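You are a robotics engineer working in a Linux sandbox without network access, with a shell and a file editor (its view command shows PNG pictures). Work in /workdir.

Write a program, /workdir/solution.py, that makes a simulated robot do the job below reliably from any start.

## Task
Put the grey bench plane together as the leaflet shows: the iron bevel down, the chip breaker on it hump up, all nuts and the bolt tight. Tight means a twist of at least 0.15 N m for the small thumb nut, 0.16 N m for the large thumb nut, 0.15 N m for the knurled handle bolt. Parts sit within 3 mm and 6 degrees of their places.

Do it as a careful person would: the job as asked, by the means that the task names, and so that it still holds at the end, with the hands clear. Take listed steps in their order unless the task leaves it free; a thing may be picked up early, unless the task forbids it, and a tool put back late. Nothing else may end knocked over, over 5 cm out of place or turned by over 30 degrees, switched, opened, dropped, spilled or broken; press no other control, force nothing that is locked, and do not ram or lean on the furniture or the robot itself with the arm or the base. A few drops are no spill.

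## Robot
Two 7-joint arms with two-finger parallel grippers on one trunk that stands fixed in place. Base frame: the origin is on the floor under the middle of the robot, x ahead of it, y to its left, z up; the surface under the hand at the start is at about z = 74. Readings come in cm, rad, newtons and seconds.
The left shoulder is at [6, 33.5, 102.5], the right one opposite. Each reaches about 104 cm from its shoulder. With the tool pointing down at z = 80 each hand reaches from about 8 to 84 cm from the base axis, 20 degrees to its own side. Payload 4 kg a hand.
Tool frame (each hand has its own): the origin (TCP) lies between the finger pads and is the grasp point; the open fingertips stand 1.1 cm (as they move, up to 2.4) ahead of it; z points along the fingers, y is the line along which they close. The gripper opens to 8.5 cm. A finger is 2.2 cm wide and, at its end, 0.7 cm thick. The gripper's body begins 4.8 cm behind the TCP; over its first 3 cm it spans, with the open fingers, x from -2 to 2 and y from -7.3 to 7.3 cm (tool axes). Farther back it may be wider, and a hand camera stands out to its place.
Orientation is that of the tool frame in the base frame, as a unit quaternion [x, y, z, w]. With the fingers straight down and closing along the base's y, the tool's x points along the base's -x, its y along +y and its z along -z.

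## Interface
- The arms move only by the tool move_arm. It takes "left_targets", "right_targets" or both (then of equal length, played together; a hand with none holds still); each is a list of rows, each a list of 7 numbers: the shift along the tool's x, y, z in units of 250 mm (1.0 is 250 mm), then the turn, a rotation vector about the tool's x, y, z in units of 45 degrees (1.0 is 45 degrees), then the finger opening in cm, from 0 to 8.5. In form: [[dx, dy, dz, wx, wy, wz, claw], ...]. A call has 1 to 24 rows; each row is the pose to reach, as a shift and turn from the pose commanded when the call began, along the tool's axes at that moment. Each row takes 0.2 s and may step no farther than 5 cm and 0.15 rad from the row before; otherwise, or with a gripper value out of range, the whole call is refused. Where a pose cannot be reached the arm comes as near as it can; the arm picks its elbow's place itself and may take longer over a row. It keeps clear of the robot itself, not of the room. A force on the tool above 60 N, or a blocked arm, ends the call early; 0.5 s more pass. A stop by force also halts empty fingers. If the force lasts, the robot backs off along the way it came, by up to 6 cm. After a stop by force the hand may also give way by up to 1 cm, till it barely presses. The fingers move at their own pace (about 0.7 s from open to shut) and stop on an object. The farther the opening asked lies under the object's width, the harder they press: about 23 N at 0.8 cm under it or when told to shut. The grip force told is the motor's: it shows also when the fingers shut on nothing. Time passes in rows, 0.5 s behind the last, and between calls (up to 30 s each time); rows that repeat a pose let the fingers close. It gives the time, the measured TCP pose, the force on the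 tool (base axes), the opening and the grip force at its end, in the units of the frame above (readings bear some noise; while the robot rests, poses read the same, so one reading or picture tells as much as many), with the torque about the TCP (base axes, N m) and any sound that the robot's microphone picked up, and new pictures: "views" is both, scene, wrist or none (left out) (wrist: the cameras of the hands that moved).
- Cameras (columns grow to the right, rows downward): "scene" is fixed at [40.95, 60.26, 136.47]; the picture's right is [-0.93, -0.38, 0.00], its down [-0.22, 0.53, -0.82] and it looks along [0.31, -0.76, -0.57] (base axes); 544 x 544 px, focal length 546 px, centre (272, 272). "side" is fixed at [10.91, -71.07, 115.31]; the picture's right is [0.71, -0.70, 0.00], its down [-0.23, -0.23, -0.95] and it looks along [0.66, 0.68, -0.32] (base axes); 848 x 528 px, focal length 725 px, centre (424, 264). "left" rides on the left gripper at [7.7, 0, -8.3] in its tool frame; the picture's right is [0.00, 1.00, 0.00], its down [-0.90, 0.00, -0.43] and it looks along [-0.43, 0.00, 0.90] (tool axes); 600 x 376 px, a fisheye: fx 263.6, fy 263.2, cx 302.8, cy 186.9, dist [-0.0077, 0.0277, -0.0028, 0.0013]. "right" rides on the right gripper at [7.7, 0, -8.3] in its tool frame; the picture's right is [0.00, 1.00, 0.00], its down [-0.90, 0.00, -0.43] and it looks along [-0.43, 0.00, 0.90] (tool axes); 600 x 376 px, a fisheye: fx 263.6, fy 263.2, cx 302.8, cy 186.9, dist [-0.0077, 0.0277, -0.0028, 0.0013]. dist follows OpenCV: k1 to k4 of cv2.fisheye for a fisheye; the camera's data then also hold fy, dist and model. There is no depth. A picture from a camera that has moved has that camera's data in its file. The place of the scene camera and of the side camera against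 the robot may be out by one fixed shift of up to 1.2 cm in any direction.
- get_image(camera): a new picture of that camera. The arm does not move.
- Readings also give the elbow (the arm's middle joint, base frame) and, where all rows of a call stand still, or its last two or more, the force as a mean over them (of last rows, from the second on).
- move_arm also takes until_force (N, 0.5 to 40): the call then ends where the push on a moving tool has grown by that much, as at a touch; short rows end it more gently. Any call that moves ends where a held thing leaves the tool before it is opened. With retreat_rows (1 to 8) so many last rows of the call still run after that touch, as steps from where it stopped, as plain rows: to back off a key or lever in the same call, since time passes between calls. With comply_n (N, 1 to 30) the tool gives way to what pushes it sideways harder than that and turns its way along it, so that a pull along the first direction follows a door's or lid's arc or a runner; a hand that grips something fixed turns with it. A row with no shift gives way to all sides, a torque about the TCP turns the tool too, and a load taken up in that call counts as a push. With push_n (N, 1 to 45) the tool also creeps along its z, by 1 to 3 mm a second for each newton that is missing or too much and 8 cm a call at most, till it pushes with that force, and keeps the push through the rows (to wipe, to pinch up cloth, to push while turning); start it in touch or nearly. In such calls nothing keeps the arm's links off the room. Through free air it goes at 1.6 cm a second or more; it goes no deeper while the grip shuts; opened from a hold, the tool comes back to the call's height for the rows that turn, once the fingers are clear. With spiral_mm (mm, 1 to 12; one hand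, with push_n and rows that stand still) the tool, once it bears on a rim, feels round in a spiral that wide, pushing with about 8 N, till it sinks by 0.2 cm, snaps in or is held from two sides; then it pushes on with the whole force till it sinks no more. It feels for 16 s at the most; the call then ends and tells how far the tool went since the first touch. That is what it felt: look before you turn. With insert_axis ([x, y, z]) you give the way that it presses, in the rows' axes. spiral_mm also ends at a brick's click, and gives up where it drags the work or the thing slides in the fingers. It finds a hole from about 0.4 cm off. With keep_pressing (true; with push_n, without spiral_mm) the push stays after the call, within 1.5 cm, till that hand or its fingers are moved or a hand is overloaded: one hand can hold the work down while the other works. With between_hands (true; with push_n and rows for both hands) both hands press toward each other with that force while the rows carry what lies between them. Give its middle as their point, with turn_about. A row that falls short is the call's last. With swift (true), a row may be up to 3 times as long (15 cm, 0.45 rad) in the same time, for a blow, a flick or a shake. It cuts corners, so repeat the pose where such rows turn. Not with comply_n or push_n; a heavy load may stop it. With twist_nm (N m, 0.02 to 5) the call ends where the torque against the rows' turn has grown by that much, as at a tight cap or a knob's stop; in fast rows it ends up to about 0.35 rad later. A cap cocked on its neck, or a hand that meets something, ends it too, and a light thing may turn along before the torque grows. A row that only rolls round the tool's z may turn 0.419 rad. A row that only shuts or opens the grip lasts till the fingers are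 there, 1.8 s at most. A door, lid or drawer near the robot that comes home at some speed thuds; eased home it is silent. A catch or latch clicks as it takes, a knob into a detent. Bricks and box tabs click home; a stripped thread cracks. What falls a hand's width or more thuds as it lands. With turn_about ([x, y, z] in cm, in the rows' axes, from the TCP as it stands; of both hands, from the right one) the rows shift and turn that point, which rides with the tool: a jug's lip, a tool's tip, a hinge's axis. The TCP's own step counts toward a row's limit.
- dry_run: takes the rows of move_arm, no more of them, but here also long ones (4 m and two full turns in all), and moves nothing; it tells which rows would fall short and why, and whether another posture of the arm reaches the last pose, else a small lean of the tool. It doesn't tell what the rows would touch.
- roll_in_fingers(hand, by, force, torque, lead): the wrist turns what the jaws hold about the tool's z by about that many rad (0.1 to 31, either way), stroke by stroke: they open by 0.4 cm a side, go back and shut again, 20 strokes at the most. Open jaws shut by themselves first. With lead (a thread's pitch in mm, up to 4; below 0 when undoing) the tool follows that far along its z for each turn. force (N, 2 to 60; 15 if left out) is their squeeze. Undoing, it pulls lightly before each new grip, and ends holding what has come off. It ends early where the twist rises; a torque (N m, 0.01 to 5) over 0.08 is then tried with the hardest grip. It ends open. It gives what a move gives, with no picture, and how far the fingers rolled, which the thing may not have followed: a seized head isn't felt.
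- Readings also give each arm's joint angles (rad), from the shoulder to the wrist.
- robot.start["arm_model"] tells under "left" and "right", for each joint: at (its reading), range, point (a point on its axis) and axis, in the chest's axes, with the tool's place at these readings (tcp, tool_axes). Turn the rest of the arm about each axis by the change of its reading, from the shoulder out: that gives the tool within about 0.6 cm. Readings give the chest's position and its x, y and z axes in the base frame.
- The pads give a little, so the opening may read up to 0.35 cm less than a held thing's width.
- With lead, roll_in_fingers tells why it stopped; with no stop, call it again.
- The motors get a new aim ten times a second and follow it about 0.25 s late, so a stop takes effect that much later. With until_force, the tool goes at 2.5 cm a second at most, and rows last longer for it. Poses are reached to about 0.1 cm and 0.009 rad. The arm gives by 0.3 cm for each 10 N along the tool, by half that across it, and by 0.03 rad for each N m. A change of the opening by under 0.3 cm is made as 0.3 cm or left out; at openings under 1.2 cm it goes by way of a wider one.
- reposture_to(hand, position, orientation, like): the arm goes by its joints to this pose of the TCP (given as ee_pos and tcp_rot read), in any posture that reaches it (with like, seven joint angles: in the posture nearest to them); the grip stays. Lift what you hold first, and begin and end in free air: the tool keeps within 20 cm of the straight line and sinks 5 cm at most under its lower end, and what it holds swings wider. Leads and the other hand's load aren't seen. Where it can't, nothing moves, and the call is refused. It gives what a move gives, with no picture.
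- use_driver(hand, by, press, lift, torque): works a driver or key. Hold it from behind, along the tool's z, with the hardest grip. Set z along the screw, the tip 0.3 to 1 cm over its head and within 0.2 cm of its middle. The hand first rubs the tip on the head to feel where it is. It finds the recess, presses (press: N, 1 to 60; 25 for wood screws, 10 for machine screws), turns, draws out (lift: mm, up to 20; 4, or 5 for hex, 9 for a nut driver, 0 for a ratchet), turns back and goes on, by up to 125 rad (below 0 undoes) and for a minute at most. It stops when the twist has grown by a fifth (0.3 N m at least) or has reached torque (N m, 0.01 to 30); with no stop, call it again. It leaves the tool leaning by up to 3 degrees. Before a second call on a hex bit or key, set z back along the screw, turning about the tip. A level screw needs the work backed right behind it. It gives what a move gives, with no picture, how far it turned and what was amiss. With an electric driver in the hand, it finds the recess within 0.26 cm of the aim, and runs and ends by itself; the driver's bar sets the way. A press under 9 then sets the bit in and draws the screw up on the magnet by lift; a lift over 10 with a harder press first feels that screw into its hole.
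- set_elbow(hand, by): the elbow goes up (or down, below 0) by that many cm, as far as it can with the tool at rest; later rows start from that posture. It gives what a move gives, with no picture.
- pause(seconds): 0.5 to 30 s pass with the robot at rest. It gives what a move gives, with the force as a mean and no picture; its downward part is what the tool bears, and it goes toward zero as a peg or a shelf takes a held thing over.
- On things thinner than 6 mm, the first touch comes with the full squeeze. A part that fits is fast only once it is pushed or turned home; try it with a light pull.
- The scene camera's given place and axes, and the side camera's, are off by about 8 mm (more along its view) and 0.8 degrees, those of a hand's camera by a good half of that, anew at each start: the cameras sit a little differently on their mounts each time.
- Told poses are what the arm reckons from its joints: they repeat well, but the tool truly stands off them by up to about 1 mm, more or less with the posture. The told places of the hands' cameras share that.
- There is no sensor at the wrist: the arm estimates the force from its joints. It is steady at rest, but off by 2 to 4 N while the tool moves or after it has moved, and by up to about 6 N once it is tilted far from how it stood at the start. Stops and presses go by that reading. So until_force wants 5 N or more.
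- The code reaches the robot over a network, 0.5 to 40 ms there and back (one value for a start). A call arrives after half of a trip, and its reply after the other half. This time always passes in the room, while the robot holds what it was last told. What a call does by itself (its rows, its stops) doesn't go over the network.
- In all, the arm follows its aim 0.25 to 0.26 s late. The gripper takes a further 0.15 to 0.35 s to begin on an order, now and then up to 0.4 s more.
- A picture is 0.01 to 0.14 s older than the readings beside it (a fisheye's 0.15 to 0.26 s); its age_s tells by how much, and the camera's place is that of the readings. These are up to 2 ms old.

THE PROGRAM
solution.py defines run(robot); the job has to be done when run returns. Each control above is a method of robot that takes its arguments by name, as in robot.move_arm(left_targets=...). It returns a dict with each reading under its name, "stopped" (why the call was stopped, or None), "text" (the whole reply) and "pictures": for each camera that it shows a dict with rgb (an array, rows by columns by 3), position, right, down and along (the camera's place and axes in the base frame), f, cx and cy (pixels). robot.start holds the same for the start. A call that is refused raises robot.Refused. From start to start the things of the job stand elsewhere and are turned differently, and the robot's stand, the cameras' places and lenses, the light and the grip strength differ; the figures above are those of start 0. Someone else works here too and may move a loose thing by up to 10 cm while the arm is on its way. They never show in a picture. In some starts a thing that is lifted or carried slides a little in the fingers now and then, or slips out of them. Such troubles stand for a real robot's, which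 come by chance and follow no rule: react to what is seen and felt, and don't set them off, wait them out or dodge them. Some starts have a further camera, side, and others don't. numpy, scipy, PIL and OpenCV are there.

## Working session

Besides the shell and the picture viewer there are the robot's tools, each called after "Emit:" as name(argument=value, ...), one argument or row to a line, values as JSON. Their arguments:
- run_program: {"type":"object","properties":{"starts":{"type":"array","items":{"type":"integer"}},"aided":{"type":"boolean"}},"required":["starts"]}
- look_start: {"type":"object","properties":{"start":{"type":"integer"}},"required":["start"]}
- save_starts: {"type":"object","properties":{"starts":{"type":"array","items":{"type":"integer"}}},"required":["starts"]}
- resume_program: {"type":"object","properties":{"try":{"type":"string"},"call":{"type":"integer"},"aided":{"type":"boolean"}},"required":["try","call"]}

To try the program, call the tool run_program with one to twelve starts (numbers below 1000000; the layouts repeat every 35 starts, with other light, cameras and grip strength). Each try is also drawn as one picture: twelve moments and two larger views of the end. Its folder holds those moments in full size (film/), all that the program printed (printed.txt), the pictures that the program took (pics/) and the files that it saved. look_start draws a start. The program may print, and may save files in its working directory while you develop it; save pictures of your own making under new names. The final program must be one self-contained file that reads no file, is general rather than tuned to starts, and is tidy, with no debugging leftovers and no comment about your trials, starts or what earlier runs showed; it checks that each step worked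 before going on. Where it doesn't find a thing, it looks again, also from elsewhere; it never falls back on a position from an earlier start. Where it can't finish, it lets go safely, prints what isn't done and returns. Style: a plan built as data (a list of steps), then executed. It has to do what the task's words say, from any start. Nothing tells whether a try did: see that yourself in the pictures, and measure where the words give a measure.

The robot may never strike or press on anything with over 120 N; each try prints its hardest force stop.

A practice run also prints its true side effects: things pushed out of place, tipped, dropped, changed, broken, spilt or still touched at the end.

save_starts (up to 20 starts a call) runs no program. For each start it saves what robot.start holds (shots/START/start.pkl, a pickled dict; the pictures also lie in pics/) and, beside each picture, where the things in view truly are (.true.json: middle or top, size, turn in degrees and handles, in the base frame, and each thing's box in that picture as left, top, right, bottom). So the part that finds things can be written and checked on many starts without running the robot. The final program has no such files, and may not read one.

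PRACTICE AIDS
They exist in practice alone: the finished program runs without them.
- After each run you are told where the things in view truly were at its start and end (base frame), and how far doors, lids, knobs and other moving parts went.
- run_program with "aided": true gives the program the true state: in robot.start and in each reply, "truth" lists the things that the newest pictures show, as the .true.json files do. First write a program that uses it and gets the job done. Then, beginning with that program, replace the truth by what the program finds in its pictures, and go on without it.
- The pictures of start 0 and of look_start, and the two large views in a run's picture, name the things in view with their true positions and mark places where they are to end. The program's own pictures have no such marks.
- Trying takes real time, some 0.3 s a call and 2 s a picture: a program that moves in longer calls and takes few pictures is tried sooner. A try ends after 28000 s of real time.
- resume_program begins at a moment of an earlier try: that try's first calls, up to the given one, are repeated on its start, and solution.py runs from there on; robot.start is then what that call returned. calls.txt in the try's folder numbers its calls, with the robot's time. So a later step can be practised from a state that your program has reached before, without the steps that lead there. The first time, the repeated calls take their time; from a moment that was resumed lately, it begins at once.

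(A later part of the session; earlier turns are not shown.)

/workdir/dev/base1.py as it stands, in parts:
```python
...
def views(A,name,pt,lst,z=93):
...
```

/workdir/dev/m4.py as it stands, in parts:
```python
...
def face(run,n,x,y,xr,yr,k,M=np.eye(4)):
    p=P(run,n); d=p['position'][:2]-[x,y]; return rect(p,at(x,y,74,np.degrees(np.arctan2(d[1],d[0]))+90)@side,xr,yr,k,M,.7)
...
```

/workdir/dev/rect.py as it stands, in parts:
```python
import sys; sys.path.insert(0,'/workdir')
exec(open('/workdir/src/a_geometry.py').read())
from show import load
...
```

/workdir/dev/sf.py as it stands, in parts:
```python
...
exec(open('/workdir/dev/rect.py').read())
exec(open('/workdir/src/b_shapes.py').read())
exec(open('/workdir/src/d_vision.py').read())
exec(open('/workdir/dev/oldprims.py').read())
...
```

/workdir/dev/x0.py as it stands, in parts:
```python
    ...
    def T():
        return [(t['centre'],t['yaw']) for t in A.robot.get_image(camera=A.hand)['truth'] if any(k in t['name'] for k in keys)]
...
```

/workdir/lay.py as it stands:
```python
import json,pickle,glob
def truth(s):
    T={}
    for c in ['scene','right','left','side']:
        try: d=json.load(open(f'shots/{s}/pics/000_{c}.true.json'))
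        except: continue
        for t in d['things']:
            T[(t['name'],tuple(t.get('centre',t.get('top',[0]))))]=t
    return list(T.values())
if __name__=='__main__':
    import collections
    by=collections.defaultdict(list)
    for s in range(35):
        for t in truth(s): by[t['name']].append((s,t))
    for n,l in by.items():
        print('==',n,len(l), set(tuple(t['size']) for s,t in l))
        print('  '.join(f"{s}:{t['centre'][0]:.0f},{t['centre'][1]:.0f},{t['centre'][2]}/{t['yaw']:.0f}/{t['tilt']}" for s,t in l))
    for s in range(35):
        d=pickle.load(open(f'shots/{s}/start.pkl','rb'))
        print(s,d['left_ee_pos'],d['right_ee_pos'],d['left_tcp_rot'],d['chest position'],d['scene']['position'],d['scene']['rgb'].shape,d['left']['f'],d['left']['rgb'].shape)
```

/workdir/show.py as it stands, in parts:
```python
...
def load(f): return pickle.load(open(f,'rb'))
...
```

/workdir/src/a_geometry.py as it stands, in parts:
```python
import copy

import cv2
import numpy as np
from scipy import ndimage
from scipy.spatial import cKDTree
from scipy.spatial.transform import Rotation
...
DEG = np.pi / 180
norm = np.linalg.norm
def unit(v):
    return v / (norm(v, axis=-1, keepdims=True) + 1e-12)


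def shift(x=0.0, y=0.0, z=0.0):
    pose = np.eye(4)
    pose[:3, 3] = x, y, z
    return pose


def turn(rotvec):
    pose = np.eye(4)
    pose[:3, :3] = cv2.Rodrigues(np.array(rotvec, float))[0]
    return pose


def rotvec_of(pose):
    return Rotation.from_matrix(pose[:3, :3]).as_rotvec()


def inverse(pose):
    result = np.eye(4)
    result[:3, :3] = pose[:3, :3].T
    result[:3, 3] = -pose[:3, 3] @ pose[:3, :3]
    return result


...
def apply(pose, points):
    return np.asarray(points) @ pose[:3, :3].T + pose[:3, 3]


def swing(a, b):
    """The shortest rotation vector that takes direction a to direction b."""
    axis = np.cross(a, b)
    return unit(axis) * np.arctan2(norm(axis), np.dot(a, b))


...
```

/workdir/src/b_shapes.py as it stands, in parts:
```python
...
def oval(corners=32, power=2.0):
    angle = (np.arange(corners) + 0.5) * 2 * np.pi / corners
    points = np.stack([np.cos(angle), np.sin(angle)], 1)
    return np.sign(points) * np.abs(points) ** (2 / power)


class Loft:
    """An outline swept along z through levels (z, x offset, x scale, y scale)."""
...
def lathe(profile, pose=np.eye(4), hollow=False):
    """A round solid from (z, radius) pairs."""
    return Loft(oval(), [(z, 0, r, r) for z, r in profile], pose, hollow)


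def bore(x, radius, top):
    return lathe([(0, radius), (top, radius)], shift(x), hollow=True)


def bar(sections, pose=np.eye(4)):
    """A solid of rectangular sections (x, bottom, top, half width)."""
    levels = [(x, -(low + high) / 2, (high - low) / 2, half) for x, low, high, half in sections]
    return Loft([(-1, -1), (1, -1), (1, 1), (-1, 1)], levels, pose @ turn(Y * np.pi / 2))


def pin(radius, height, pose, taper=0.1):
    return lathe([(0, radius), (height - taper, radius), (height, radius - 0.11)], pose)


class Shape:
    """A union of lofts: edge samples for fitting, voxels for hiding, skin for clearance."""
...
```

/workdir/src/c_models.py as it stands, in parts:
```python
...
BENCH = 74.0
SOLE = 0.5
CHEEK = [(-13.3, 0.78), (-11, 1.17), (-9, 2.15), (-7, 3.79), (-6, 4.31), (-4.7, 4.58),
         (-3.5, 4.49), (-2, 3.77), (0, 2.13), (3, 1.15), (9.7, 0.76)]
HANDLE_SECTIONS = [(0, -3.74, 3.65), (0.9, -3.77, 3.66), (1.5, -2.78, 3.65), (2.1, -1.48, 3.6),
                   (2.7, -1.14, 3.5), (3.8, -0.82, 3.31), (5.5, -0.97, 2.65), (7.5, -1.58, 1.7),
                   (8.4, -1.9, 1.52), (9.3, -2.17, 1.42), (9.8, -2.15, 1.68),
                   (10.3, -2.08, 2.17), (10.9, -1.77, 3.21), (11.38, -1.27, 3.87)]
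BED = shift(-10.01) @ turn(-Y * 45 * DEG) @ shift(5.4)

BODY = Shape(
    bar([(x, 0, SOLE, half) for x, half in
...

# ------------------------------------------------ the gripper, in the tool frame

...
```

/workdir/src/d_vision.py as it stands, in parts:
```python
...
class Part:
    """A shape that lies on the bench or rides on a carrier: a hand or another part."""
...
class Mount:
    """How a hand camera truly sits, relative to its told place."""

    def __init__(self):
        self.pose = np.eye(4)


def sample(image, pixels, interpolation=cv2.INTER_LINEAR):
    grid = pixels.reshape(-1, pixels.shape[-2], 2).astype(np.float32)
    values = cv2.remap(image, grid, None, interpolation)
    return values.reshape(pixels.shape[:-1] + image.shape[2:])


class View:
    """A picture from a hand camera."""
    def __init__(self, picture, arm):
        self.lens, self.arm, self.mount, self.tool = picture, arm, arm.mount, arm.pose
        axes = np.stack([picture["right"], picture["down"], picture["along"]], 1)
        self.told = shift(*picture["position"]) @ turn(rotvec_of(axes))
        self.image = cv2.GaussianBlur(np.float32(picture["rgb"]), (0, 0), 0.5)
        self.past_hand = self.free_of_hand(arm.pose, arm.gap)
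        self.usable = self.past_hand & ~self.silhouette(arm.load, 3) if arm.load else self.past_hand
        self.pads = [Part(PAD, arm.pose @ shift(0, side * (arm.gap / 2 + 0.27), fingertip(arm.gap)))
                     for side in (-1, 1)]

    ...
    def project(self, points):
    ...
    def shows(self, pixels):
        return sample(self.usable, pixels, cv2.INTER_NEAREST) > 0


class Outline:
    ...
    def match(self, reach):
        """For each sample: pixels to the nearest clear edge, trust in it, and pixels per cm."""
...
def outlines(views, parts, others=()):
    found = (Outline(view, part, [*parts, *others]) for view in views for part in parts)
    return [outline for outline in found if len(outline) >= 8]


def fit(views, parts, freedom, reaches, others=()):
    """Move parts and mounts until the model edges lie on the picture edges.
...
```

View /tmp/a.png

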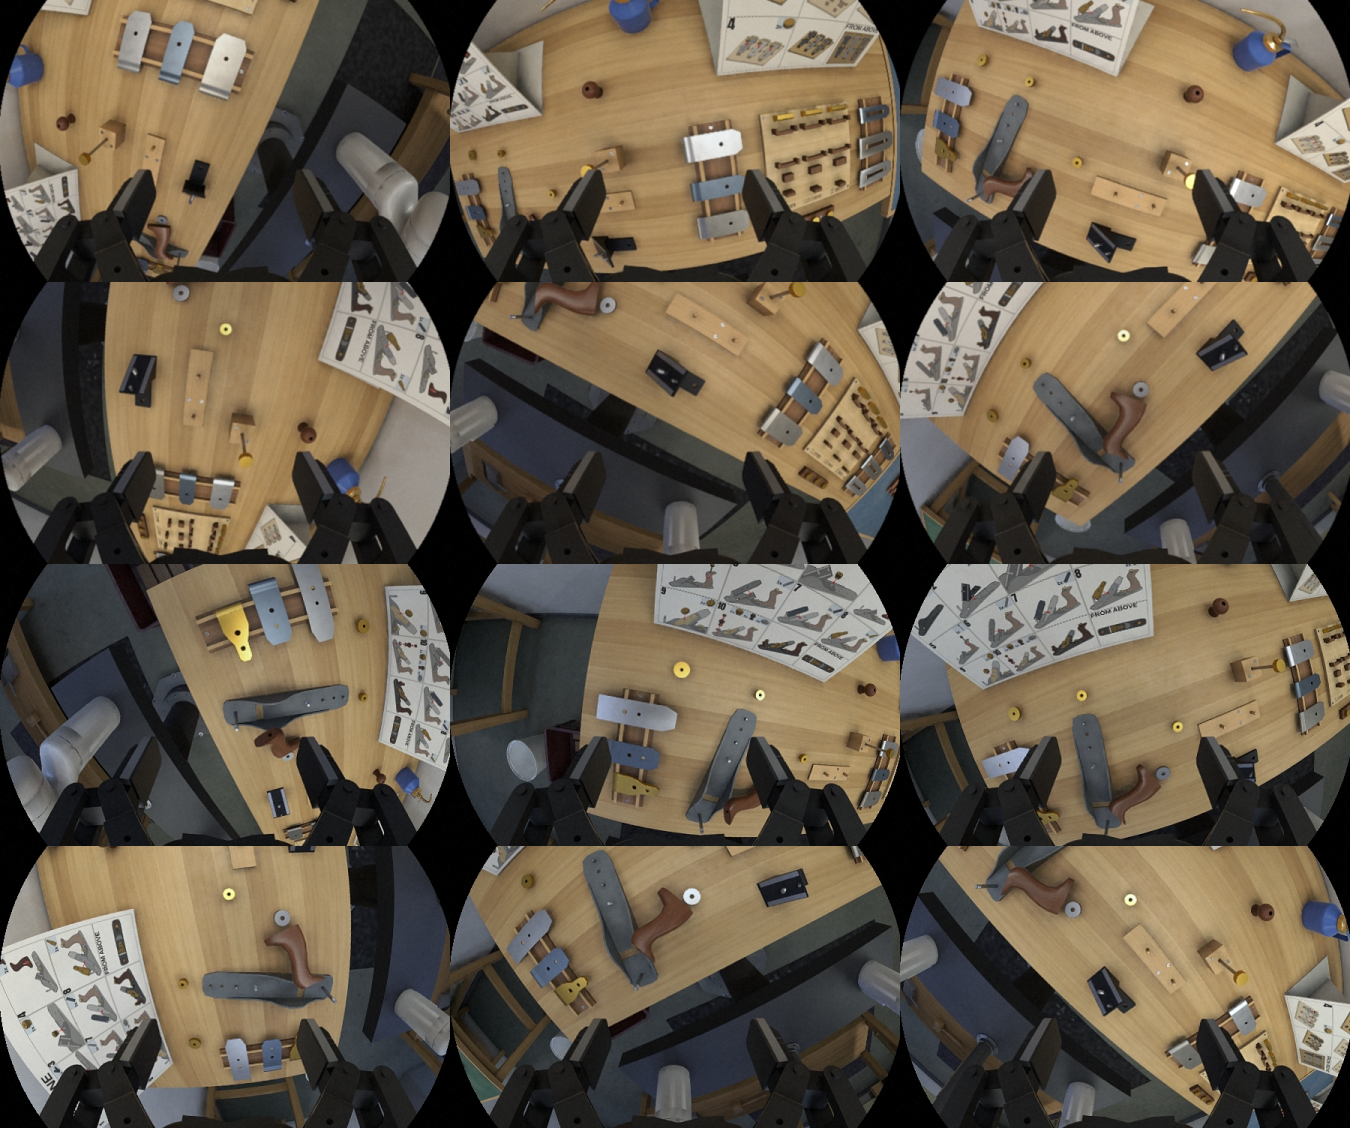

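```bash
cd /workdir; cp -r src dev/src_ctx2; python3 - <<'E'
import re
p='src/a_geometry.py'; s=open(p).read()
s=s.replace("import copy\n","import copy\nimport itertools\nfrom dataclasses import dataclass\n")
s=s.replace("from scipy.spatial import cKDTree","from scipy.spatial import ConvexHull, cKDTree")
s=s.replace('''    axis = np.cross(a, b)
    return unit(axis)''','''    axis = np.cross(a, b + 1e-8 * X)
    return unit(axis)''')
s=s.replace('''def shift(x=0.0''','''def ramp(value, zero, one):
    return np.clip((value - zero) / (one - zero), 0, 1)


def shift(x=0.0''')
s=s.replace("norm(v, axis=-1, keepdims=True) + 1e-12","norm(v, axis=-1, keepdims=True) + 1e-20")
open(p,'w').write(s)
p='src/b_shapes.py'; s=open(p).read()
s+='''

class Kind(Shape):
    """The shape of a loose part, with what it takes to find and to hold it.

    perch is the height at which its stand keeps it, if it has one."""

    def __init__(self, *lofts, colour, grasps, perch=None):
        super().__init__(*lofts)
        self.colour, self.grasps, self.perch = colour, grasps, perch
        self.round = all(np.ptp(norm(loft.rings[..., :2], axis=2), axis=1).max() < 0.01
                         for loft in lofts)
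        solid = np.argwhere(self.voxels) * self.CELL + self.low
        chance = np.random.default_rng(0)
        self.inside = chance.choice(self.skin, 120)
        around = chance.choice(self.skin, 3000) + chance.normal(0, 0.8, (3000, 3))
        self.around = around[np.abs(cKDTree(self.skin).query(around)[0] - 1.1) < 0.4][:160]
        self.rests = self.resting_poses(solid.mean(0))

    def resting_poses(self, centre):
        """The ways to lie on a plane, upright first, with the centre of mass over the origin."""
        faces = ConvexHull(self.corners).equations
        heights = -faces @ [*centre, 1]
        found = [(-Z, centre[2])]
        for index in np.argsort(heights):
            normal, height = faces[index, :3], heights[index]
            stable = (faces @ [*(centre + height * normal), 1]).max() < 1e-4
            if self.round:
                normal = np.array([norm(normal[:2]), 0, normal[2]])
            if stable and all(normal @ known < 0.9 for known, _ in found):
                found.append((normal, height))
        return [shift(z=height) @ turn(swing(normal, -Z)) @ shift(*-centre)
                for normal, height in found]
'''
open(p,'w').write(s)
p='src/c_models.py'; s=open(p).read()
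a=s.index('BODY = Shape('); b=s.index('# ------------------------------------------------ the gripper')
new='''GREY, BRASS, BROWN, OTHER = range(4)

BODY = Kind(
    bar([(x, 0, SOLE, half) for x, half in
         [(-14.8, 1.4), (-14.4, 2.49), (-13.6, 3.1), (11.8, 3.1), (14.3, 2.4), (14.8, 1.15)]]),
    *(bar([(x, 0, top, 0.2) for x, top in CHEEK], shift(y=y)) for y in (-2.9, 2.9)),
    Loft([(-7.81, -2.7), (-6.26, -2.7), (-6.26, 2.7), (-7.81, 2.7)],
         [(0, 0, 1, 1), (SOLE, 0, 1, 1)], hollow=True),
    pin(0.38, 6.72, shift(-12.21, 0, SOLE)), pin(0.3, 1.6, shift(3.6, 0, SOLE)),
    pin(0.3, 0.9, shift(7.6, 0, SOLE), 0.25), pin(0.3, 0.9, shift(13, 0, SOLE), 0.25),
    bore(10.6, 0.33, SOLE),
    colour=GREY, grasps=[])
FROG = Kind(
    bar([(-9.75, 0, 0.26, 2.6), (-5.06, 0, 4.95, 2.6), (-5.05, 3.11, 4.96, 2.6),
         (-3.55, 5.43, 6.46, 2.6), (-3.15, 6.05, 6.06, 2.6)]),
    bar([(-5.4, 0, 0.72, 1.8), (1.4, 0, 0.72, 1.8)]), bore(0, 0.44, 0.72),
    pin(0.39, 2.15, BED), pin(0.29, 1.28, BED @ shift(3), 0.25),
    *(bar([(-4.65, 0, 0.01, 0.49), (3.54, 0, 0.01, 0.49)], BED @ shift(y=y))
      for y in (-2.08, 2.08)),
    colour=GREY, grasps=[])
HANDLE = Kind(
    Loft(oval(power=3.6), [(z, (a + b) / 2, (b - a) / 2, 1.15 + 0.004 * z)
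                           for z, a, b in HANDLE_SECTIONS]),
    bore(0, 0.36, 11.38),
    colour=BROWN, grasps=[])
IRON = Kind(
    bar([(-6, 0.24, 0.26, 2.555), (-5.45, 0, 0.26, 2.555), (8.15, 0, 0.26, 2.555),
         (10.52, 0, 0.26, 1.57)]),
    bore(0, 0.44, 0.26), bore(3, 0.35, 0.26),
    colour=GREY, perch=1.6, grasps=[])
BREAKER = Kind(
    bar([(-5.85, 0, 0.05, 2.55), (-5.4, 0.25, 0.42, 2.55), (-4.9, 0.32, 0.5, 2.55),
         (-4, 0, 0.18, 2.55), (4.74, 0, 0.18, 2.55), (6.34, 0, 0.18, 1.65)]),
    bore(0, 0.44, 0.18), bore(3, 0.36, 0.18),
    colour=GREY, perch=1.6, grasps=[])
CAP = Kind(
    bar([(-4.98, 0.25, 0.35, 2.41), (-4.6, 0.33, 0.67, 2.41), (-3.97, 0.3, 0.84, 2.41),
         (-3.8, 0, 0.84, 2.41), (-0.8, 0, 0.84, 2.41), (0.79, 0, 0.84, 1.86),
         (1.97, 0, 0.84, 1.27), (4.81, 0, 0.84, 1.15), (5.44, 0, 0.84, 0.55)]),
    bore(0, 0.47, 0.84), bore(3, 0.39, 0.84),
    colour=BRASS, perch=1.6, grasps=[])
SMALL_NUT = Kind(
    lathe([(0, 0.76), (0.63, 0.76), (0.63, 1.04), (1.8, 1.04)]), bore(0, 0.325, 1.8),
    colour=BRASS, grasps=[])
LARGE_NUT = Kind(
    lathe([(0, 0.82), (0.45, 0.82), (0.45, 1.59), (1.4, 1.59)]), bore(0, 0.325, 1.4),
    colour=BRASS, grasps=[])
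RING = Kind(
    lathe([(0, 1.57), (0.8, 1.57)]), bore(0, 0.43, 0.8),
    colour=GREY, grasps=[])
KNOB = Kind(
    lathe([(0, 1.34), (0.3, 1.27), (0.8, 1.05), (1.4, 0.93), (2, 0.99), (2.5, 1.3), (3, 1.63),
           (3.6, 1.78), (4.2, 1.69), (4.7, 1.42), (5.05, 1.09), (5.2, 0.78)]),
    bore(0, 0.42, 5.2),
    colour=BROWN, grasps=[])
BOLT = Kind(
    lathe([(0, 0.28), (12.1, 0.28), (12.1, 1.09), (13.2, 1.09)]),
    colour=BRASS, perch=0.6, grasps=[])


'''
open(p,'w').write(s[:a].rstrip()+'\n'+new+s[b:])
E
cat > src/f_search.py <<'E'


# ------------------------------------------------------------ finding things

def lattice(low, high, cell):
    """Points that fill a box, indexed by z, x and y."""
    z, x, y = np.mgrid[low[2]:high[2]:cell, low[0]:high[0]:cell, low[1]:high[1]:cell]
    return np.stack([x, y, z], -1)


def tones(view):
    """Per pixel, on a log scale: red over green, green over blue, and lightness."""
    red, green, blue = np.moveaxis(np.log(view.image + 4), 2, 0)
    return np.stack([red - green, green - blue, green], 2)


def learn_wood(views):
    """Note the bench's colour as one camera sees it: the usual colour in front of the robot."""
    ahead = lattice((45, -35, BENCH), (80, 30, BENCH + 1), 1)
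    seen = []
    for view in views:
        pixels = view.project(ahead)
        seen.append(sample(tones(view), pixels)[view.shows(pixels)])
    views[0].mount.wood = np.median(np.concatenate(seen), 0)


def colours(view):
    """Per pixel: how far it is grey, brass, brown, or anything other than the bench."""
    red, yellow, light = np.moveaxis(tones(view) - view.mount.wood, 2, 0)
    grey = ramp(-red - yellow, 0.15, 0.35) * ramp(yellow, -0.02, -0.12)
    brass = ramp(yellow - 1.8 * red, 0.13, 0.27) * (1 - grey)
    brown = ramp(red - 0.4 * yellow, 0.1, 0.2) * ramp(light, -0.15, -0.4)
    other = np.maximum.reduce([grey, brass, brown, ramp(light, -0.8, -1.2)])
    return np.float32(np.stack([grey, brass, brown, other], 2))


class Scan:
    """What colour the views agree on, voxel by voxel, over a patch of the bench."""

    CELL = 0.4

    def __init__(self, views, low, high):
        self.views, self.low = views, np.array([*low, BENCH])
        grid = lattice(self.low, (*high, BENCH + 15), self.CELL)
        total, weights = np.zeros((*grid.shape[:3], 4), np.float32), np.full(grid.shape[:3], 0.1)
        for view in views:
            classes = colours(view)
            for level, points in enumerate(grid):
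                pixels, ray = view.project(points), view.pose[:3, 3] - points
                weight = view.shows(pixels) * (ray[..., 2] ** 2 / np.sum(ray * ray, -1)) ** 1.5
                total[level] += sample(classes, pixels) * weight[..., None]
                weights[level] += weight
        self.colours = np.float32(np.moveaxis(total, 3, 0) / weights)

    def cells(self, points):
        return np.rint((points - self.low) / self.CELL).astype(int)[..., [2, 0, 1]]

    def field(self, kind):
        return 0.7 * self.colours[kind.colour] ** 2 + 0.3 * self.colours[OTHER] ** 2

    def merit(self, field, kind, poses):
        """For each pose, how much more of its colour a kind has inside than around it."""
        means = []
        for points in (kind.inside, kind.around):
            world = points @ poses[:, :3, :3].transpose(0, 2, 1) + poses[:, None, :3, 3]
            cells = np.clip(self.cells(world), 0, np.array(field.shape) - 1)
            values = field[tuple(np.moveaxis(cells, 2, 0))]
            above = world[..., 2] > BENCH - 0.3
            means.append(np.sum(values * above, 1)
                         / (len(points) if points is kind.inside else above.sum(1) + 1))
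        return means[0] - means[1]

    def guesses(self, kind, count):
        """The likeliest poses of a kind that rests on the bench or on its stand."""
        field, border = self.field(kind), int(2 * kind.radius / self.CELL) + 6
        padded = np.pad(field, [(0, border), (border, border), (border, border)])
        rows, columns = field.shape[1:]
        rests = kind.rests + ([shift(z=kind.perch) @ kind.rests[0]] if kind.perch else [])
        found = []
        for rest in rests:
            upright = kind.round and abs(rest[2, 2]) > 0.99
            for yaw in np.linspace(0, 2 * np.pi, 1 if upright else int(20 + 3 * kind.radius), False):
                pose = shift(*self.low) @ turn(Z * yaw) @ rest
                score = np.zeros((rows, columns), np.float32)
                for points, sign in ((kind.inside, 1), (kind.around, -1)):
                    cells = self.cells(apply(pose, points)) + [0, border, border]
                    cells = cells[cells[:, 0] >= 0]
                    score += sign / len(cells) * sum(
                        padded[z, x:x + rows, y:y + columns] for z, x, y in cells)
                peaks = np.argwhere((score == ndimage.maximum_filter(score, 7)) & (score > 0.04))
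                found += [(score[x, y], shift(x * self.CELL, y * self.CELL) @ pose)
                          for x, y in peaks[np.argsort(-score[tuple(peaks.T)])[:count]]]
        chosen = []
        for score, pose in sorted(found, key=lambda entry: -entry[0]):
            if len(chosen) < count and not any(alike(kind, pose, other) for _, other in chosen):
                chosen.append((score, pose))
        return chosen


def alike(kind, a, b):
    """Whether two poses of a kind are close enough to lead to the same fit."""
    change = inverse(a) @ b
    angle = np.arccos(np.clip(change[2, 2], -1, 1)) if kind.round else norm(rotvec_of(change))
    return angle < 0.5 and norm(apply(change, kind.middle) - kind.middle) < 1.5
E
cat > dev/off.py <<'E'
# offline helpers
import glob,sys
sys.path.insert(0,'/workdir')
for f in sorted(glob.glob('/workdir/src/[a-z]_*.py')): exec(compile(open(f).read(),f,'exec'))
from lay import truth
def at(x,y,z,yaw): return shift(x,y,z)@turn(Z*yaw*DEG)
def from_truth(truth):
    P={}
    for t in truth:
        x,y,z=t['centre']; n=t['name']; w=t['yaw']; f=t['foot_top_z'][0]
        if 'body' in n: P['body']=Part(BODY,at(x,y,74,w))
        elif 'frog' in n: P['frog']=Part(FROG,at(x,y,z-1.2,w)@shift(4.6))
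        elif 'plane handle' in n: P['handle']=Part(HANDLE,at(x,y,f,w)@shift(-.1))
        elif 'iron' in n: P['iron']=Part(IRON,at(x,y,f,w)@shift(-2.3))
        elif 'blued' in n: P['breaker']=Part(BREAKER,at(x,y,f,w)@shift(-.28))
        elif 'lever cap' in n: P['cap']=Part(CAP,at(x,y,f,w)@shift(-.2))
        elif 'ring' in n: P['ring']=Part(RING,at(x,y,f,0))
        elif 'plane knob' in n: P['knob']=Part(KNOB,at(x,y,f,0))
        elif 'bolt' in n: P['bolt']=Part(BOLT,at(x,y,f,0))
        elif 'large' in n: P['large']=Part(LARGE_NUT,at(x,y,f,0))
        elif 'small' in n: P['nut2' if 'nut1' in P else 'nut1']=Part(SMALL_NUT,at(x,y,f,0))
    return P
SH=dict(body=BODY,frog=FROG,handle=HANDLE,iron=IRON,breaker=BREAKER,cap=CAP,ring=RING,knob=KNOB,bolt=BOLT,large=LARGE_NUT,nut1=SMALL_NUT,nut2=SMALL_NUT)
class FA:
    def __init__(s): s.mount=Mount(); s.load=None; s.first=True
def V(run,n,A,load=None):
    d=f'{run:03d}_*' if isinstance(run,int) else run
    p,r,h,m=pickle.load(open(glob.glob(f'/workdir/runs/{d}/v{n:03d}.pkl')[0],'rb'))[:4]
    if isinstance(A,dict): A=A[h]
    A.pose=shift(*r[h+'_ee_pos'])@turn(Rotation.from_quat(r[h+'_tcp_rot']).as_rotvec()); A.gap=r[h+'_finger_gap']; A.load=load; A.hand=h
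    if A.first: A.mount.pose=m; A.first=False
    return View(p,A)
def survey_views(s):
    A=dict(left=FA(),right=FA()); vs=[V(f'017_start{s}',n,A) for n in (1,2,3,4,5,6,8,9,10,11,12,13)]
    for a in A.values(): a.mount.pose=np.eye(4)
    learn_wood(vs[:6]); learn_wood(vs[6:]); return A,vs
def ov(v,parts,others=(),k=3,pad=10):
    os_=outlines([v],parts,others)
    if not os_: return np.zeros((10,10,3),np.uint8)
    px=np.vstack([o.view.project(apply(o.part.pose,o.points)) for o in os_])
    lo=np.maximum(px.min(0)-pad,0).astype(int); hi=(px.max(0)+pad).astype(int)
    im=cv2.resize((255*(v.lens['rgb'][lo[1]:hi[1],lo[0]:hi[0],::-1]/255)**.7).astype(np.uint8),None,fx=k,fy=k,interpolation=cv2.INTER_CUBIC)
    for o in os_:
        m,t,_=o.match(1.5)
        for q,mm,tt in zip(o.view.project(apply(o.part.pose,o.points)),m,t): cv2.circle(im,tuple(np.rint((q-lo+.5)*k-.5).astype(int)),1,(0,255,0) if tt>.3 and abs(mm)<1.2 else (0,0,255),-1)
    return im
def tile(ims,W=1650):
    rows=[[]]
    for im in ims:
        if rows[-1] and sum(i.shape[1] for i in rows[-1])+im.shape[1]>W: rows.append([])
        rows[-1].append(im)
    R=[np.hstack([np.pad(i,((0,max(j.shape[0] for j in r)-i.shape[0]),(0,0),(0,0))) for i in r]) for r in rows]
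    w=max(r.shape[1] for r in R)
    cv2.imwrite('/tmp/a.png',np.vstack([np.pad(r,((0,0),(0,w-r.shape[1]),(0,0))) for r in R]))
E
cat > /tmp/t1.py <<'E'
import time; t0=time.time()
exec(open('/workdir/dev/off.py').read()); print('load',time.time()-t0)
for n,k in SH.items(): print(n,k.round,len(k.around),[np.round(-r[2,:3],2).tolist() for r in k.rests])
A,vs=survey_views(69); T=from_truth(truth(69%35))
t0=time.time(); sc=Scan(vs,(24,-58),(96,52)); print('scan',time.time()-t0)
for n,k in SH.items():
    t0=time.time(); g=sc.guesses(k,6)
    print(n,round(time.time()-t0,1),[(round(float(s),2),round(float(norm(apply(p,k.middle)-T[n].middle)),1),round(float(p[2,2]),1)) for s,p in g])
ims=[(255*sc.colours[[0,1,2],l].transpose(1,2,0)).astype(np.uint8)[::-1,::-1] for l in (2,5,12,33)]
tile([cv2.resize(i,None,fx=2.4,fy=2.4) for i in ims]+[(255*colours(v)[...,:3]).astype(np.uint8) for v in (vs[5],vs[7])],1400)
E
timeout 500 python3 /tmp/t1.py
```

```text
load 1.5492572784423828
body False 160 [[-0.0, -0.0, -1.0], [-0.0, 1.0, 0.0], [-0.0, -1.0, 0.0], [0.22, -0.24, 0.94], [0.22, 0.24, 0.94], [-0.95, -0.0, 0.32]]
frog False 160 [[-0.0, -0.0, -1.0], [-0.0, -1.0, 0.0], [-0.0, 1.0, 0.0], [-0.52, 0.68, 0.52], [-0.52, -0.68, 0.52], [-0.94, -0.0, 0.35], [-0.47, -0.0, 0.88], [0.76, -0.0, 0.65], [0.37, -0.0, 0.93]]
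handle False 160 [[-0.0, -0.0, -1.0], [-0.0, -1.0, -0.0], [-0.0, 1.0, -0.0], [1.0, -0.0, -0.02], [-0.98, 0.0, 0.18], [0.0, -0.0, 1.0]]
iron False 160 [[-0.0, -0.0, -1.0], [0.0, -0.0, 1.0], [-0.0, -1.0, 0.0], [-0.0, 1.0, 0.0], [1.0, -0.0, -0.0]]
breaker False 160 [[-0.0, -0.0, -1.0], [0.03, -0.0, 1.0], [-0.0, 1.0, 0.0], [-0.0, -1.0, 0.0], [1.0, -0.0, -0.0]]
cap False 160 [[-0.0, -0.0, -1.0], [0.0, -0.0, 1.0], [0.22, -0.98, 0.0], [0.22, 0.98, 0.0], [1.0, -0.0, -0.0]]
ring True 160 [[-0.0, -0.0, -1.0], [0.0, -0.0, 1.0], [1.0, -0.0, -0.0]]
knob True 160 [[-0.0, -0.0, -1.0], [0.99, -0.0, -0.12], [0.0, -0.0, 1.0], [0.44, -0.0, 0.9]]
bolt True 160 [[-0.0, -0.0, -1.0], [1.0, -0.0, -0.07], [0.0, -0.0, 1.0]]
large True 160 [[-0.0, -0.0, -1.0], [0.0, -0.0, 1.0], [1.0, -0.0, -0.0]]
nut1 True 160 [[-0.0, -0.0, -1.0], [0.0, -0.0, 1.0], [1.0, -0.0, -0.0]]
nut2 True 160 [[-0.0, -0.0, -1.0], [0.0, -0.0, 1.0], [1.0, -0.0, -0.0]]
scan 7.045787572860718
body 5.1 [(0.34, 32.0, -0.0), (0.34, 28.4, -0.0), (0.34, 21.2, -0.0), (0.34, 23.3, -0.0), (0.34, 21.4, -0.0), (0.33, 43.8, -0.0)]
frog 4.8 [(0.34, 59.2, -0.0), (0.3, 34.3, 1.0), (0.3, 32.3, -0.5), (0.3, 54.3, 1.0), (0.29, 27.7, 1.0), (0.29, 12.1, -0.0)]
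handle 4.0 [(0.26, 39.9, -1.0), (0.25, 39.4, 1.0), (0.24, 39.1, -1.0), (0.23, 43.1, -1.0), (0.22, 36.6, -1.0), (0.22, 39.5, 1.0)]
iron 4.3 [(0.46, 46.0, -0.0), (0.45, 44.9, -0.0), (0.45, 34.8, -0.0), (0.45, 49.1, -0.0), (0.44, 80.0, -0.0), (0.44, 36.8, -0.0)]
breaker 3.4 [(0.48, 42.7, 0.0), (0.48, 39.7, -0.0), (0.48, 31.7, 0.0), (0.48, 62.0, 0.0), (0.47, 41.0, -0.0), (0.47, 36.2, 0.0)]
cap 2.9 [(0.39, 0.7, -0.0), (0.35, 0.9, -0.0), (0.34, 0.8, -0.0), (0.33, 1.4, -0.0), (0.33, 2.1, -0.0), (0.31, 0.9, -0.0)]
ring 0.3 [(0.51, 1.2, 0.0), (0.5, 70.5, 0.0), (0.5, 1.2, 0.0), (0.49, 1.2, 0.0), (0.49, 48.9, 0.0), (0.49, 64.3, 0.0)]
knob 0.7 [(0.52, 0.4, 1.0), (0.52, 0.6, -0.9), (0.43, 0.6, -0.9), (0.41, 0.9, -0.9), (0.38, 0.4, -0.9), (0.34, 40.7, -0.9)]
bolt 0.5 [(0.34, 57.7, 0.1), (0.33, 55.3, 0.1), (0.32, 53.6, 0.1), (0.32, 58.0, 0.1), (0.32, 50.0, 0.1), (0.31, 57.2, 0.1)]
large 0.4 [(0.53, 0.9, 0.0), (0.51, 0.9, 0.0), (0.51, 1.0, 0.0), (0.5, 0.9, 0.0), (0.5, 0.9, 0.0), (0.48, 0.9, 0.0)]
nut1 0.4 [(0.68, 36.0, 0.0), (0.67, 36.0, 0.0), (0.66, 35.8, 0.0), (0.66, 36.0, 0.0), (0.65, 35.9, 0.0), (0.65, 36.0, 1.0)]
nut2 0.4 [(0.68, 17.0, 0.0), (0.67, 17.0, 0.0), (0.66, 16.9, 0.0), (0.66, 17.0, 0.0), (0.65, 16.9, 0.0), (0.65, 17.0, 1.0)]
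```

View /tmp/a.png

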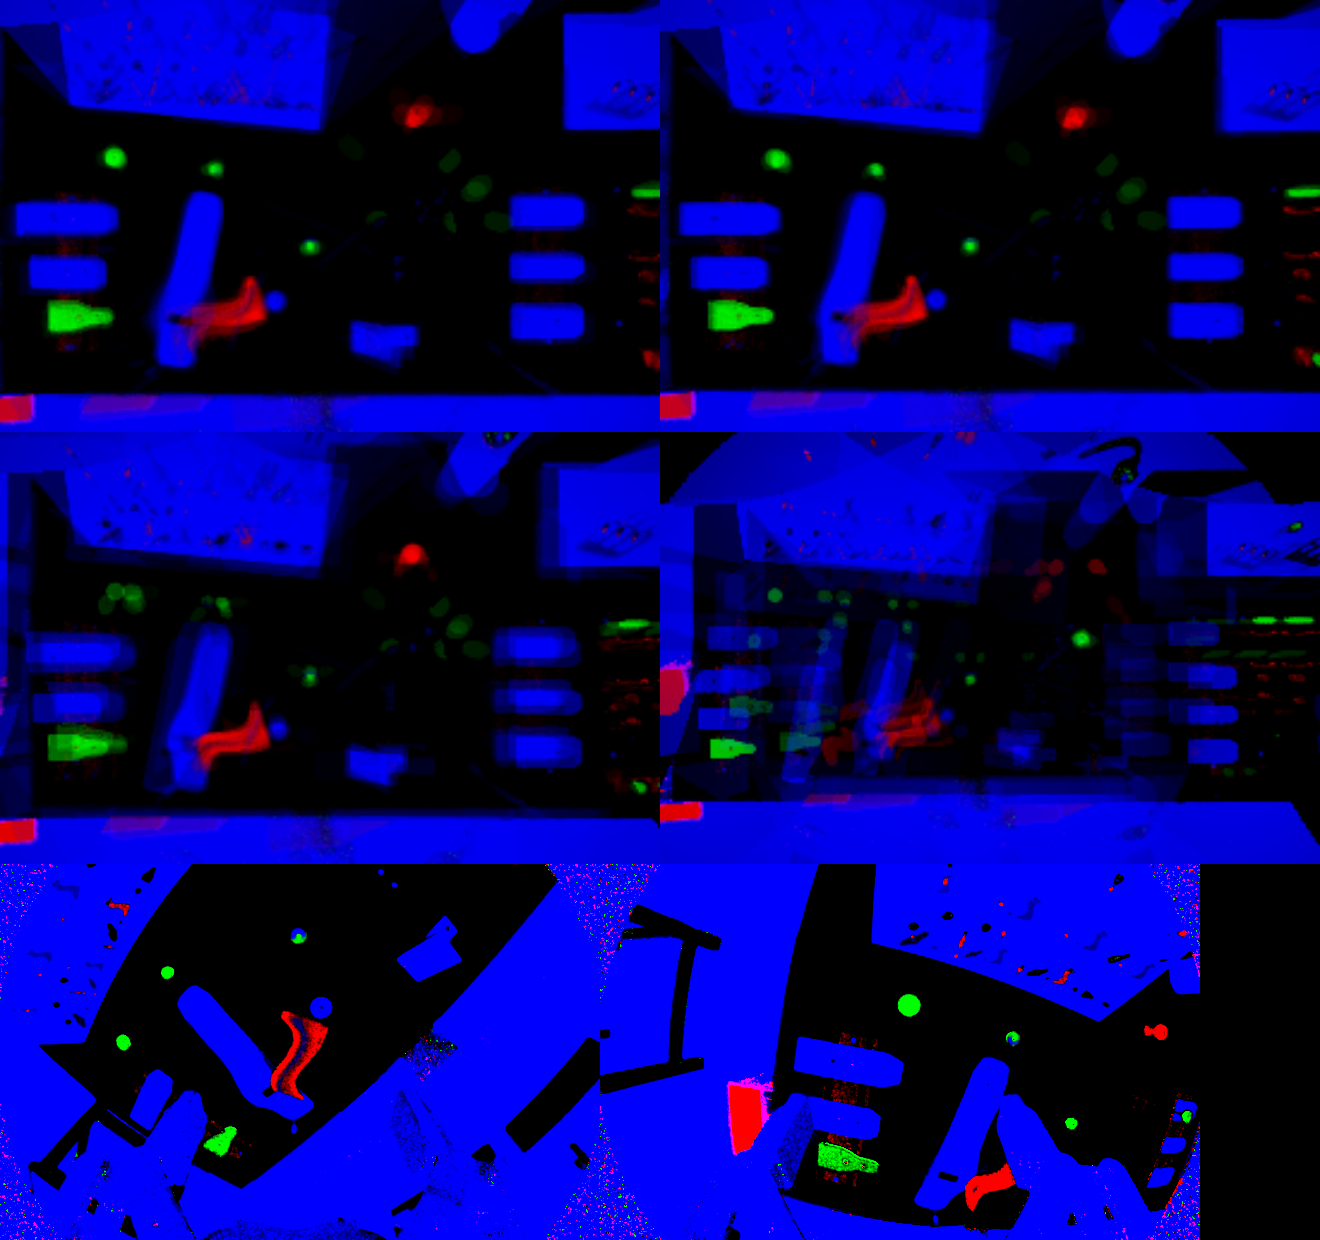

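```bash
cd /workdir; python3 - <<'E'
p='src/b_shapes.py'; s=open(p).read()
a=s.index('class Kind')
s=s[:a]+'''class Kind(Shape):
    """The shape of a loose part, with what it takes to find and to hold it.

    perch is the height at which its stand keeps it, if it has one."""

    def __init__(self, *lofts, colour, grasps, perch=None):
        super().__init__(*lofts)
        self.colour, self.grasps = colour, grasps
        self.round = all(np.ptp(norm(loft.rings[..., :2], axis=2), axis=1).max() < 0.01
                         for loft in lofts)
        self.rests = self.resting_poses()
        self.stances = self.rests + ([shift(z=perch) @ self.rests[0]] if perch else [])

    def resting_poses(self):
        """The ways to lie on a plane, upright first, with the centre of mass over the origin."""
        centre = np.argwhere(self.voxels).mean(0) * self.CELL + self.low
        faces = ConvexHull(self.corners - centre).equations
        found = [(-Z, centre[2])]
        for *normal, offset in sorted(faces.tolist(), key=lambda face: -face[3]):
            tipped = unit(apply(turn(swing(Z, normal)), np.c_[0.45 * oval(8), np.ones(8)]))
            stable = ((self.corners - centre) @ tipped.T).max(0).min() > -offset - 0.01
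            down = np.array([norm(normal[:2]), 0, normal[2]] if self.round else normal)
            if stable and all(down @ known < 0.9 for known, _ in found):
                found.append((down, -offset))
        return [shift(z=height) @ turn(swing(down, -Z)) @ shift(*-centre) for down, height in found]
'''
open(p,'w').write(s)
p='src/f_search.py'; s=open(p).read()
a=s.index('def colours')
s=s[:a]+'''def colours(view):
    """Per pixel: how far it is grey, brass, brown, or anything other than the bench."""
    if view.colours is None:
        red, yellow, light = np.moveaxis(tones(view) - view.mount.wood, 2, 0)
        brown = ramp(red - 0.45 * yellow, 0.09, 0.18) * ramp(light, -0.05, -0.3)
        grey = ramp(-red - yellow, 0.15, 0.35) * ramp(yellow, -0.02, -0.12)
        brass = ramp(yellow - 1.8 * red, 0.13, 0.27) * (1 - grey * ramp(light, 0.3, 0.1))
        other = np.maximum.reduce([grey, brass, brown, ramp(light, -0.8, -1.2)])
        view.colours = cv2.morphologyEx(np.float32(np.stack([grey, brass, brown, other], 2)),
                                        cv2.MORPH_CLOSE, np.ones((3, 3)))
    return view.colours


def alike(kind, a, b):
    """Whether two poses of a kind are close enough to lead to the same fit."""
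    change = inverse(a) @ b
    angle = np.arccos(np.clip(change[2, 2], -1, 1)) if kind.round else norm(rotvec_of(change))
    return angle < 0.5 and norm(apply(change, kind.middle) - kind.middle) < 1 + kind.radius / 4


def template(kind, stance):
    """Points on a part that lies in a stance, and points that fringe it when seen from above."""
    chance, skin = np.random.default_rng(0), apply(stance, kind.skin)
    fringe = chance.choice(skin, 4000) + chance.normal(0, (1, 1, 0), (4000, 3))
    distance, nearest = cKDTree(skin[:, :2]).query(fringe[:, :2], 4)
    fringe[:, 2] = skin[nearest, 2].max(1)
    return chance.choice(skin, 100), fringe[np.abs(distance[:, 0] - 0.8) < 0.3][:100]


class Scan:
    """What colour the views agree on, voxel by voxel, over a patch of the bench."""

    CELL = 0.4

    def __init__(self, views, low, high):
        self.views, self.low = views, np.array([*low, BENCH])
        grid = lattice(self.low, (*high, BENCH + 15), self.CELL)
        total, weights = np.zeros((*grid.shape[:3], 4), np.float32), np.full(grid.shape[:3], 0.05)
        for view, (level, points) in itertools.product(views, enumerate(grid)):
            pixels = view.project(points)
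            weight = view.shows(pixels) * np.abs(unit(view.pose[:3, 3] - points)[..., 2]) ** 3
            total[level] += sample(colours(view), pixels) * weight[..., None]
            weights[level] += weight
        self.colours = np.float32(np.moveaxis(total, 3, 0) / weights)

    def cells(self, points):
        return np.rint((points - self.low) / self.CELL).astype(int)[..., [2, 0, 1]]

    def field(self, kind):
        return 0.8 * self.colours[kind.colour] ** 2 + 0.2 * self.colours[OTHER] ** 2

    def guesses(self, kind, count):
        """The likeliest poses of a kind that rests on the bench or on its stand."""
        field, border = self.field(kind), int(2 * kind.radius / self.CELL) + 6
        padded, (rows, columns) = np.pad(field, border), field.shape[1:]

        def mean_at(points):
            cells = self.cells(points) + border
            return sum(padded[z, x:x + rows, y:y + columns] for z, x, y in cells) / len(cells)

        found, chosen = [], []
        for stance in kind.stances:
            inside, fringe = template(kind, stance)
            yaws = 1 if kind.round and abs(stance[2, 2]) > 0.99 else int(8 + 4 * kind.radius)
            for yaw in np.linspace(0, 2 * np.pi, yaws, False):
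                pose = shift(*self.low) @ turn(Z * yaw)
                score = mean_at(apply(pose, inside)) - mean_at(apply(pose, fringe))
                peaks = np.argwhere((score == ndimage.maximum_filter(score, 9)) & (score > 0.1))
                found += [(score[x, y], shift(x * self.CELL, y * self.CELL) @ pose @ stance)
                          for x, y in peaks[np.argsort(-score[tuple(peaks.T)])[:count]]]
        for score, pose in sorted(found, key=lambda entry: -entry[0]):
            if len(chosen) < count and not any(alike(kind, pose, other) for _, other in chosen):
                chosen.append((score, pose))
        return chosen
'''
open(p,'w').write(s)
p='src/d_vision.py'; s=open(p).read()
s=s.replace('''        self.past_hand = self.free''','''        self.colours = None
        self.past_hand = self.free''')
s=s.replace('''    """How a hand camera truly sits, relative to its told place."""

    def __init__(self):
        self.pose = np.eye(4)''','''    """How a hand camera truly sits, relative to its told place, and how it sees the bench."""

    def __init__(self):
        self.pose, self.wood = np.eye(4), None''')
open(p,'w').write(s)
E
cat > /tmp/t1.py <<'E'
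import time; t0=time.time()
exec(open('/workdir/dev/off.py').read())
for n,k in SH.items(): print(n,k.round,[np.round(-r[2,:3],2).tolist() for r in k.rests])
for S in (69,53):
  A,vs=survey_views(S); T=from_truth(truth(S%35))
  t0=time.time(); sc=Scan(vs,(24,-58),(96,52)); print('scan',time.time()-t0)
  for n,k in SH.items():
    t0=time.time(); g=sc.guesses(k,8)
    print(n,round(time.time()-t0,1),*[f"{s:.2f}/{norm(apply(p,k.middle)-T[n].middle):.1f}/{p[2,2]:.1f}/{(p[:3,0]@T[n].pose[:3,0]):.0f}" for s,p in g])
E
timeout 500 python3 /tmp/t1.py
```

```text
body False [[-0.0, -0.0, -1.0], [-0.0, 1.0, 0.0], [-0.0, -1.0, 0.0], [0.22, -0.24, 0.94], [0.22, 0.24, 0.94], [0.19, 0.67, 0.72], [0.19, -0.67, 0.72]]
frog False [[-0.0, -0.0, -1.0], [-0.0, -1.0, 0.0], [-0.0, 1.0, 0.0], [-0.52, -0.68, 0.52], [-0.52, 0.68, 0.52], [-0.94, -0.0, 0.35], [0.76, -0.0, 0.65], [0.37, -0.0, 0.93]]
handle False [[-0.0, -0.0, -1.0], [-0.0, -1.0, -0.0], [-0.0, 1.0, -0.0], [0.98, -0.2, -0.02], [-0.98, 0.0, 0.18], [0.0, -0.0, 1.0]]
iron False [[-0.0, -0.0, -1.0], [0.0, -0.0, 1.0], [-0.0, -1.0, 0.0], [-0.0, 1.0, 0.0]]
breaker False [[-0.0, -0.0, -1.0], [0.03, -0.0, 1.0], [-0.0, 1.0, 0.0], [-0.0, -1.0, 0.0]]
cap False [[-0.0, -0.0, -1.0], [0.0, -0.0, 1.0], [0.22, -0.98, 0.0], [0.22, 0.98, 0.0]]
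ring True [[-0.0, -0.0, -1.0], [0.0, -0.0, 1.0], [1.0, -0.0, -0.0]]
knob True [[-0.0, -0.0, -1.0], [0.99, -0.0, -0.12], [0.0, -0.0, 1.0]]
bolt True [[-0.0, -0.0, -1.0], [1.0, -0.0, -0.07], [0.0, -0.0, 1.0]]
large True [[-0.0, -0.0, -1.0], [0.0, -0.0, 1.0], [1.0, -0.0, -0.0]]
nut1 True [[-0.0, -0.0, -1.0], [0.0, -0.0, 1.0], [1.0, -0.0, -0.0]]
nut2 True [[-0.0, -0.0, -1.0], [0.0, -0.0, 1.0], [1.0, -0.0, -0.0]]
scan 6.013524532318115
body 4.5 0.72/66.8/-0.9/0 0.68/45.7/-0.9/0 0.66/51.5/-0.9/0 0.66/22.1/-0.9/0 0.65/69.4/-0.9/-0 0.65/56.6/-0.9/0 0.63/60.7/-0.9/-0 0.63/0.2/1.0/1
frog 2.8 0.69/34.6/1.0/1 0.68/54.2/1.0/-1 0.68/0.5/1.0/1 0.66/27.7/1.0/1 0.66/34.3/1.0/-1 0.64/29.2/1.0/-1 0.63/27.3/1.0/-1 0.63/30.1/1.0/1
handle 1.9 0.49/39.5/1.0/1 0.44/4.5/0.0/1 0.42/2.1/0.0/-0 0.39/2.8/-0.2/-0 0.38/4.7/0.0/-1 0.38/2.8/-0.2/0 0.37/4.2/1.0/0 0.36/2.1/0.0/0
iron 2.0 0.75/0.2/1.0/1 0.74/0.6/1.0/-1 0.65/21.8/1.0/0 0.64/2.2/-1.0/-1 0.64/96.3/1.0/1 0.63/95.6/-1.0/1 0.63/1.8/-1.0/1 0.63/61.0/1.0/-1
breaker 1.5 0.76/0.5/1.0/-1 0.76/79.6/1.0/-1 0.75/0.5/1.0/1 0.75/80.1/1.0/1 0.72/79.7/1.0/-1 0.71/9.4/1.0/-1 0.70/9.5/1.0/1 0.70/79.8/1.0/1
cap 1.3 0.61/0.7/1.0/1 0.57/1.3/-1.0/1 0.45/1.4/-1.0/-1 0.45/1.0/1.0/-1 0.44/0.5/1.0/-1 0.40/3.7/1.0/-1 0.38/3.7/-1.0/-1 0.37/1.2/-0.0/1
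ring 0.2 0.58/64.3/0.0/-0 0.51/64.3/0.0/0 0.51/49.8/-1.0/-1 0.50/0.4/-1.0/-1 0.49/48.9/0.0/0 0.49/66.6/0.0/0 0.49/0.2/1.0/1 0.48/70.5/0.0/0
knob 0.2 0.61/0.4/1.0/1 0.55/0.7/-1.0/-1 0.45/41.8/0.1/0 0.43/1.8/0.1/-0 0.41/1.1/0.1/0 0.41/40.6/0.1/-0 0.40/40.9/-1.0/-1 0.40/41.8/0.1/0
bolt 0.5 0.39/36.8/1.0/1 0.38/19.5/-1.0/-1 0.37/59.0/1.0/1 0.36/46.6/0.1/-0 0.36/38.4/-1.0/-1 0.34/48.2/0.1/0 0.34/51.8/0.1/0 0.34/49.6/0.1/-0
large 0.2 0.58/0.5/-1.0/-1 0.58/1.0/0.0/-0 0.57/0.1/1.0/1 0.57/0.9/0.0/0 0.54/1.0/0.0/-0 0.53/1.0/0.0/0 0.51/1.1/0.0/-0 0.50/1.0/0.0/0
nut1 0.2 0.75/36.0/-1.0/-1 0.74/35.9/1.0/1 0.69/35.7/0.0/0 0.69/36.0/0.0/-0 0.69/35.9/0.0/-0 0.68/35.8/0.0/0 0.68/36.0/0.0/0 0.51/44.3/1.0/1
nut2 0.1 0.75/17.0/-1.0/-1 0.74/16.9/1.0/1 0.69/16.8/0.0/0 0.69/17.0/0.0/-0 0.69/16.9/0.0/-0 0.68/16.9/0.0/0 0.68/17.0/0.0/0 0.51/36.5/1.0/1
scan 6.317292928695679
body 5.7 0.71/2.9/-0.9/1 0.69/2.1/-0.7/1 0.65/2.9/-0.9/-1 0.64/2.6/-0.7/-1 0.64/0.4/1.0/1 0.61/2.8/-0.7/1 0.60/47.8/-0.7/-1 0.60/2.5/-0.7/-1
frog 3.6 0.68/53.8/1.0/1 0.67/54.7/1.0/-1 0.63/32.7/1.0/-1 0.63/1.0/1.0/1 0.63/33.9/1.0/1 0.62/53.6/-0.4/-0 0.62/27.4/-0.4/0 0.61/59.6/1.0/-1
handle 2.6 0.44/0.7/-1.0/1 0.40/0.7/1.0/-1 0.36/0.8/1.0/1 0.35/0.5/-1.0/1 0.34/0.9/-1.0/-1 0.31/44.2/-0.2/-0 0.31/44.5/0.0/0 0.30/0.6/-1.0/1
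iron 2.9 0.71/34.3/1.0/1 0.70/0.5/1.0/1 0.68/0.7/1.0/-1 0.63/34.9/1.0/-1 0.61/35.0/-1.0/1 0.61/31.4/1.0/-1 0.60/31.0/1.0/1 0.58/9.2/1.0/-1
breaker 1.8 0.72/0.4/1.0/-1 0.70/0.3/1.0/1 0.69/34.5/1.0/-1 0.66/9.0/1.0/-1 0.66/79.2/1.0/1 0.66/9.4/1.0/1 0.65/78.3/1.0/-1 0.64/80.1/-1.0/1
cap 1.5 0.67/0.3/1.0/1 0.47/0.6/1.0/-1 0.47/1.9/-1.0/1 0.46/1.0/1.0/-1 0.45/3.9/1.0/-1 0.40/2.2/-1.0/-1 0.37/0.9/1.0/1 0.37/3.1/-1.0/-1
ring 0.2 0.55/62.3/0.0/-0 0.54/58.3/-1.0/-1 0.49/57.9/1.0/1 0.49/30.3/0.0/0 0.49/69.7/0.0/0 0.49/80.4/0.0/0 0.47/80.0/0.0/0 0.47/69.6/0.0/0
knob 0.3 0.51/0.4/0.1/0 0.50/1.4/1.0/1 0.48/1.0/-1.0/-1 0.47/0.7/0.1/0 0.45/0.6/0.1/-0 0.44/0.7/0.1/-0 0.38/0.7/0.1/-0 0.35/31.2/-1.0/-1
bolt 0.5 0.50/35.2/-1.0/-1 0.40/35.1/1.0/1 0.37/31.8/0.1/-0 0.37/30.2/0.1/-0 0.36/33.9/0.1/-0 0.36/40.3/0.1/0 0.36/39.5/0.1/-0 0.34/41.4/0.1/0
large 0.2 0.63/1.1/0.0/0 0.62/1.0/0.0/-0 0.62/0.9/0.0/0 0.61/1.1/0.0/-0 0.60/0.9/0.0/-0 0.59/1.0/0.0/0 0.52/0.5/1.0/1 0.52/0.1/-1.0/-1
nut1 0.2 0.73/26.0/0.0/0 0.73/25.7/0.0/-0 0.73/26.1/1.0/1 0.72/25.6/0.0/-0 0.71/25.7/0.0/0 0.70/25.7/-1.0/-1 0.70/25.8/0.0/0 0.50/32.0/0.0/0
nut2 0.2 0.73/6.4/0.0/0 0.73/6.6/0.0/-0 0.73/6.2/1.0/1 0.72/6.7/0.0/-0 0.71/6.6/0.0/0 0.70/6.6/-1.0/-1 0.70/6.5/0.0/0 0.50/0.5/0.0/0
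```

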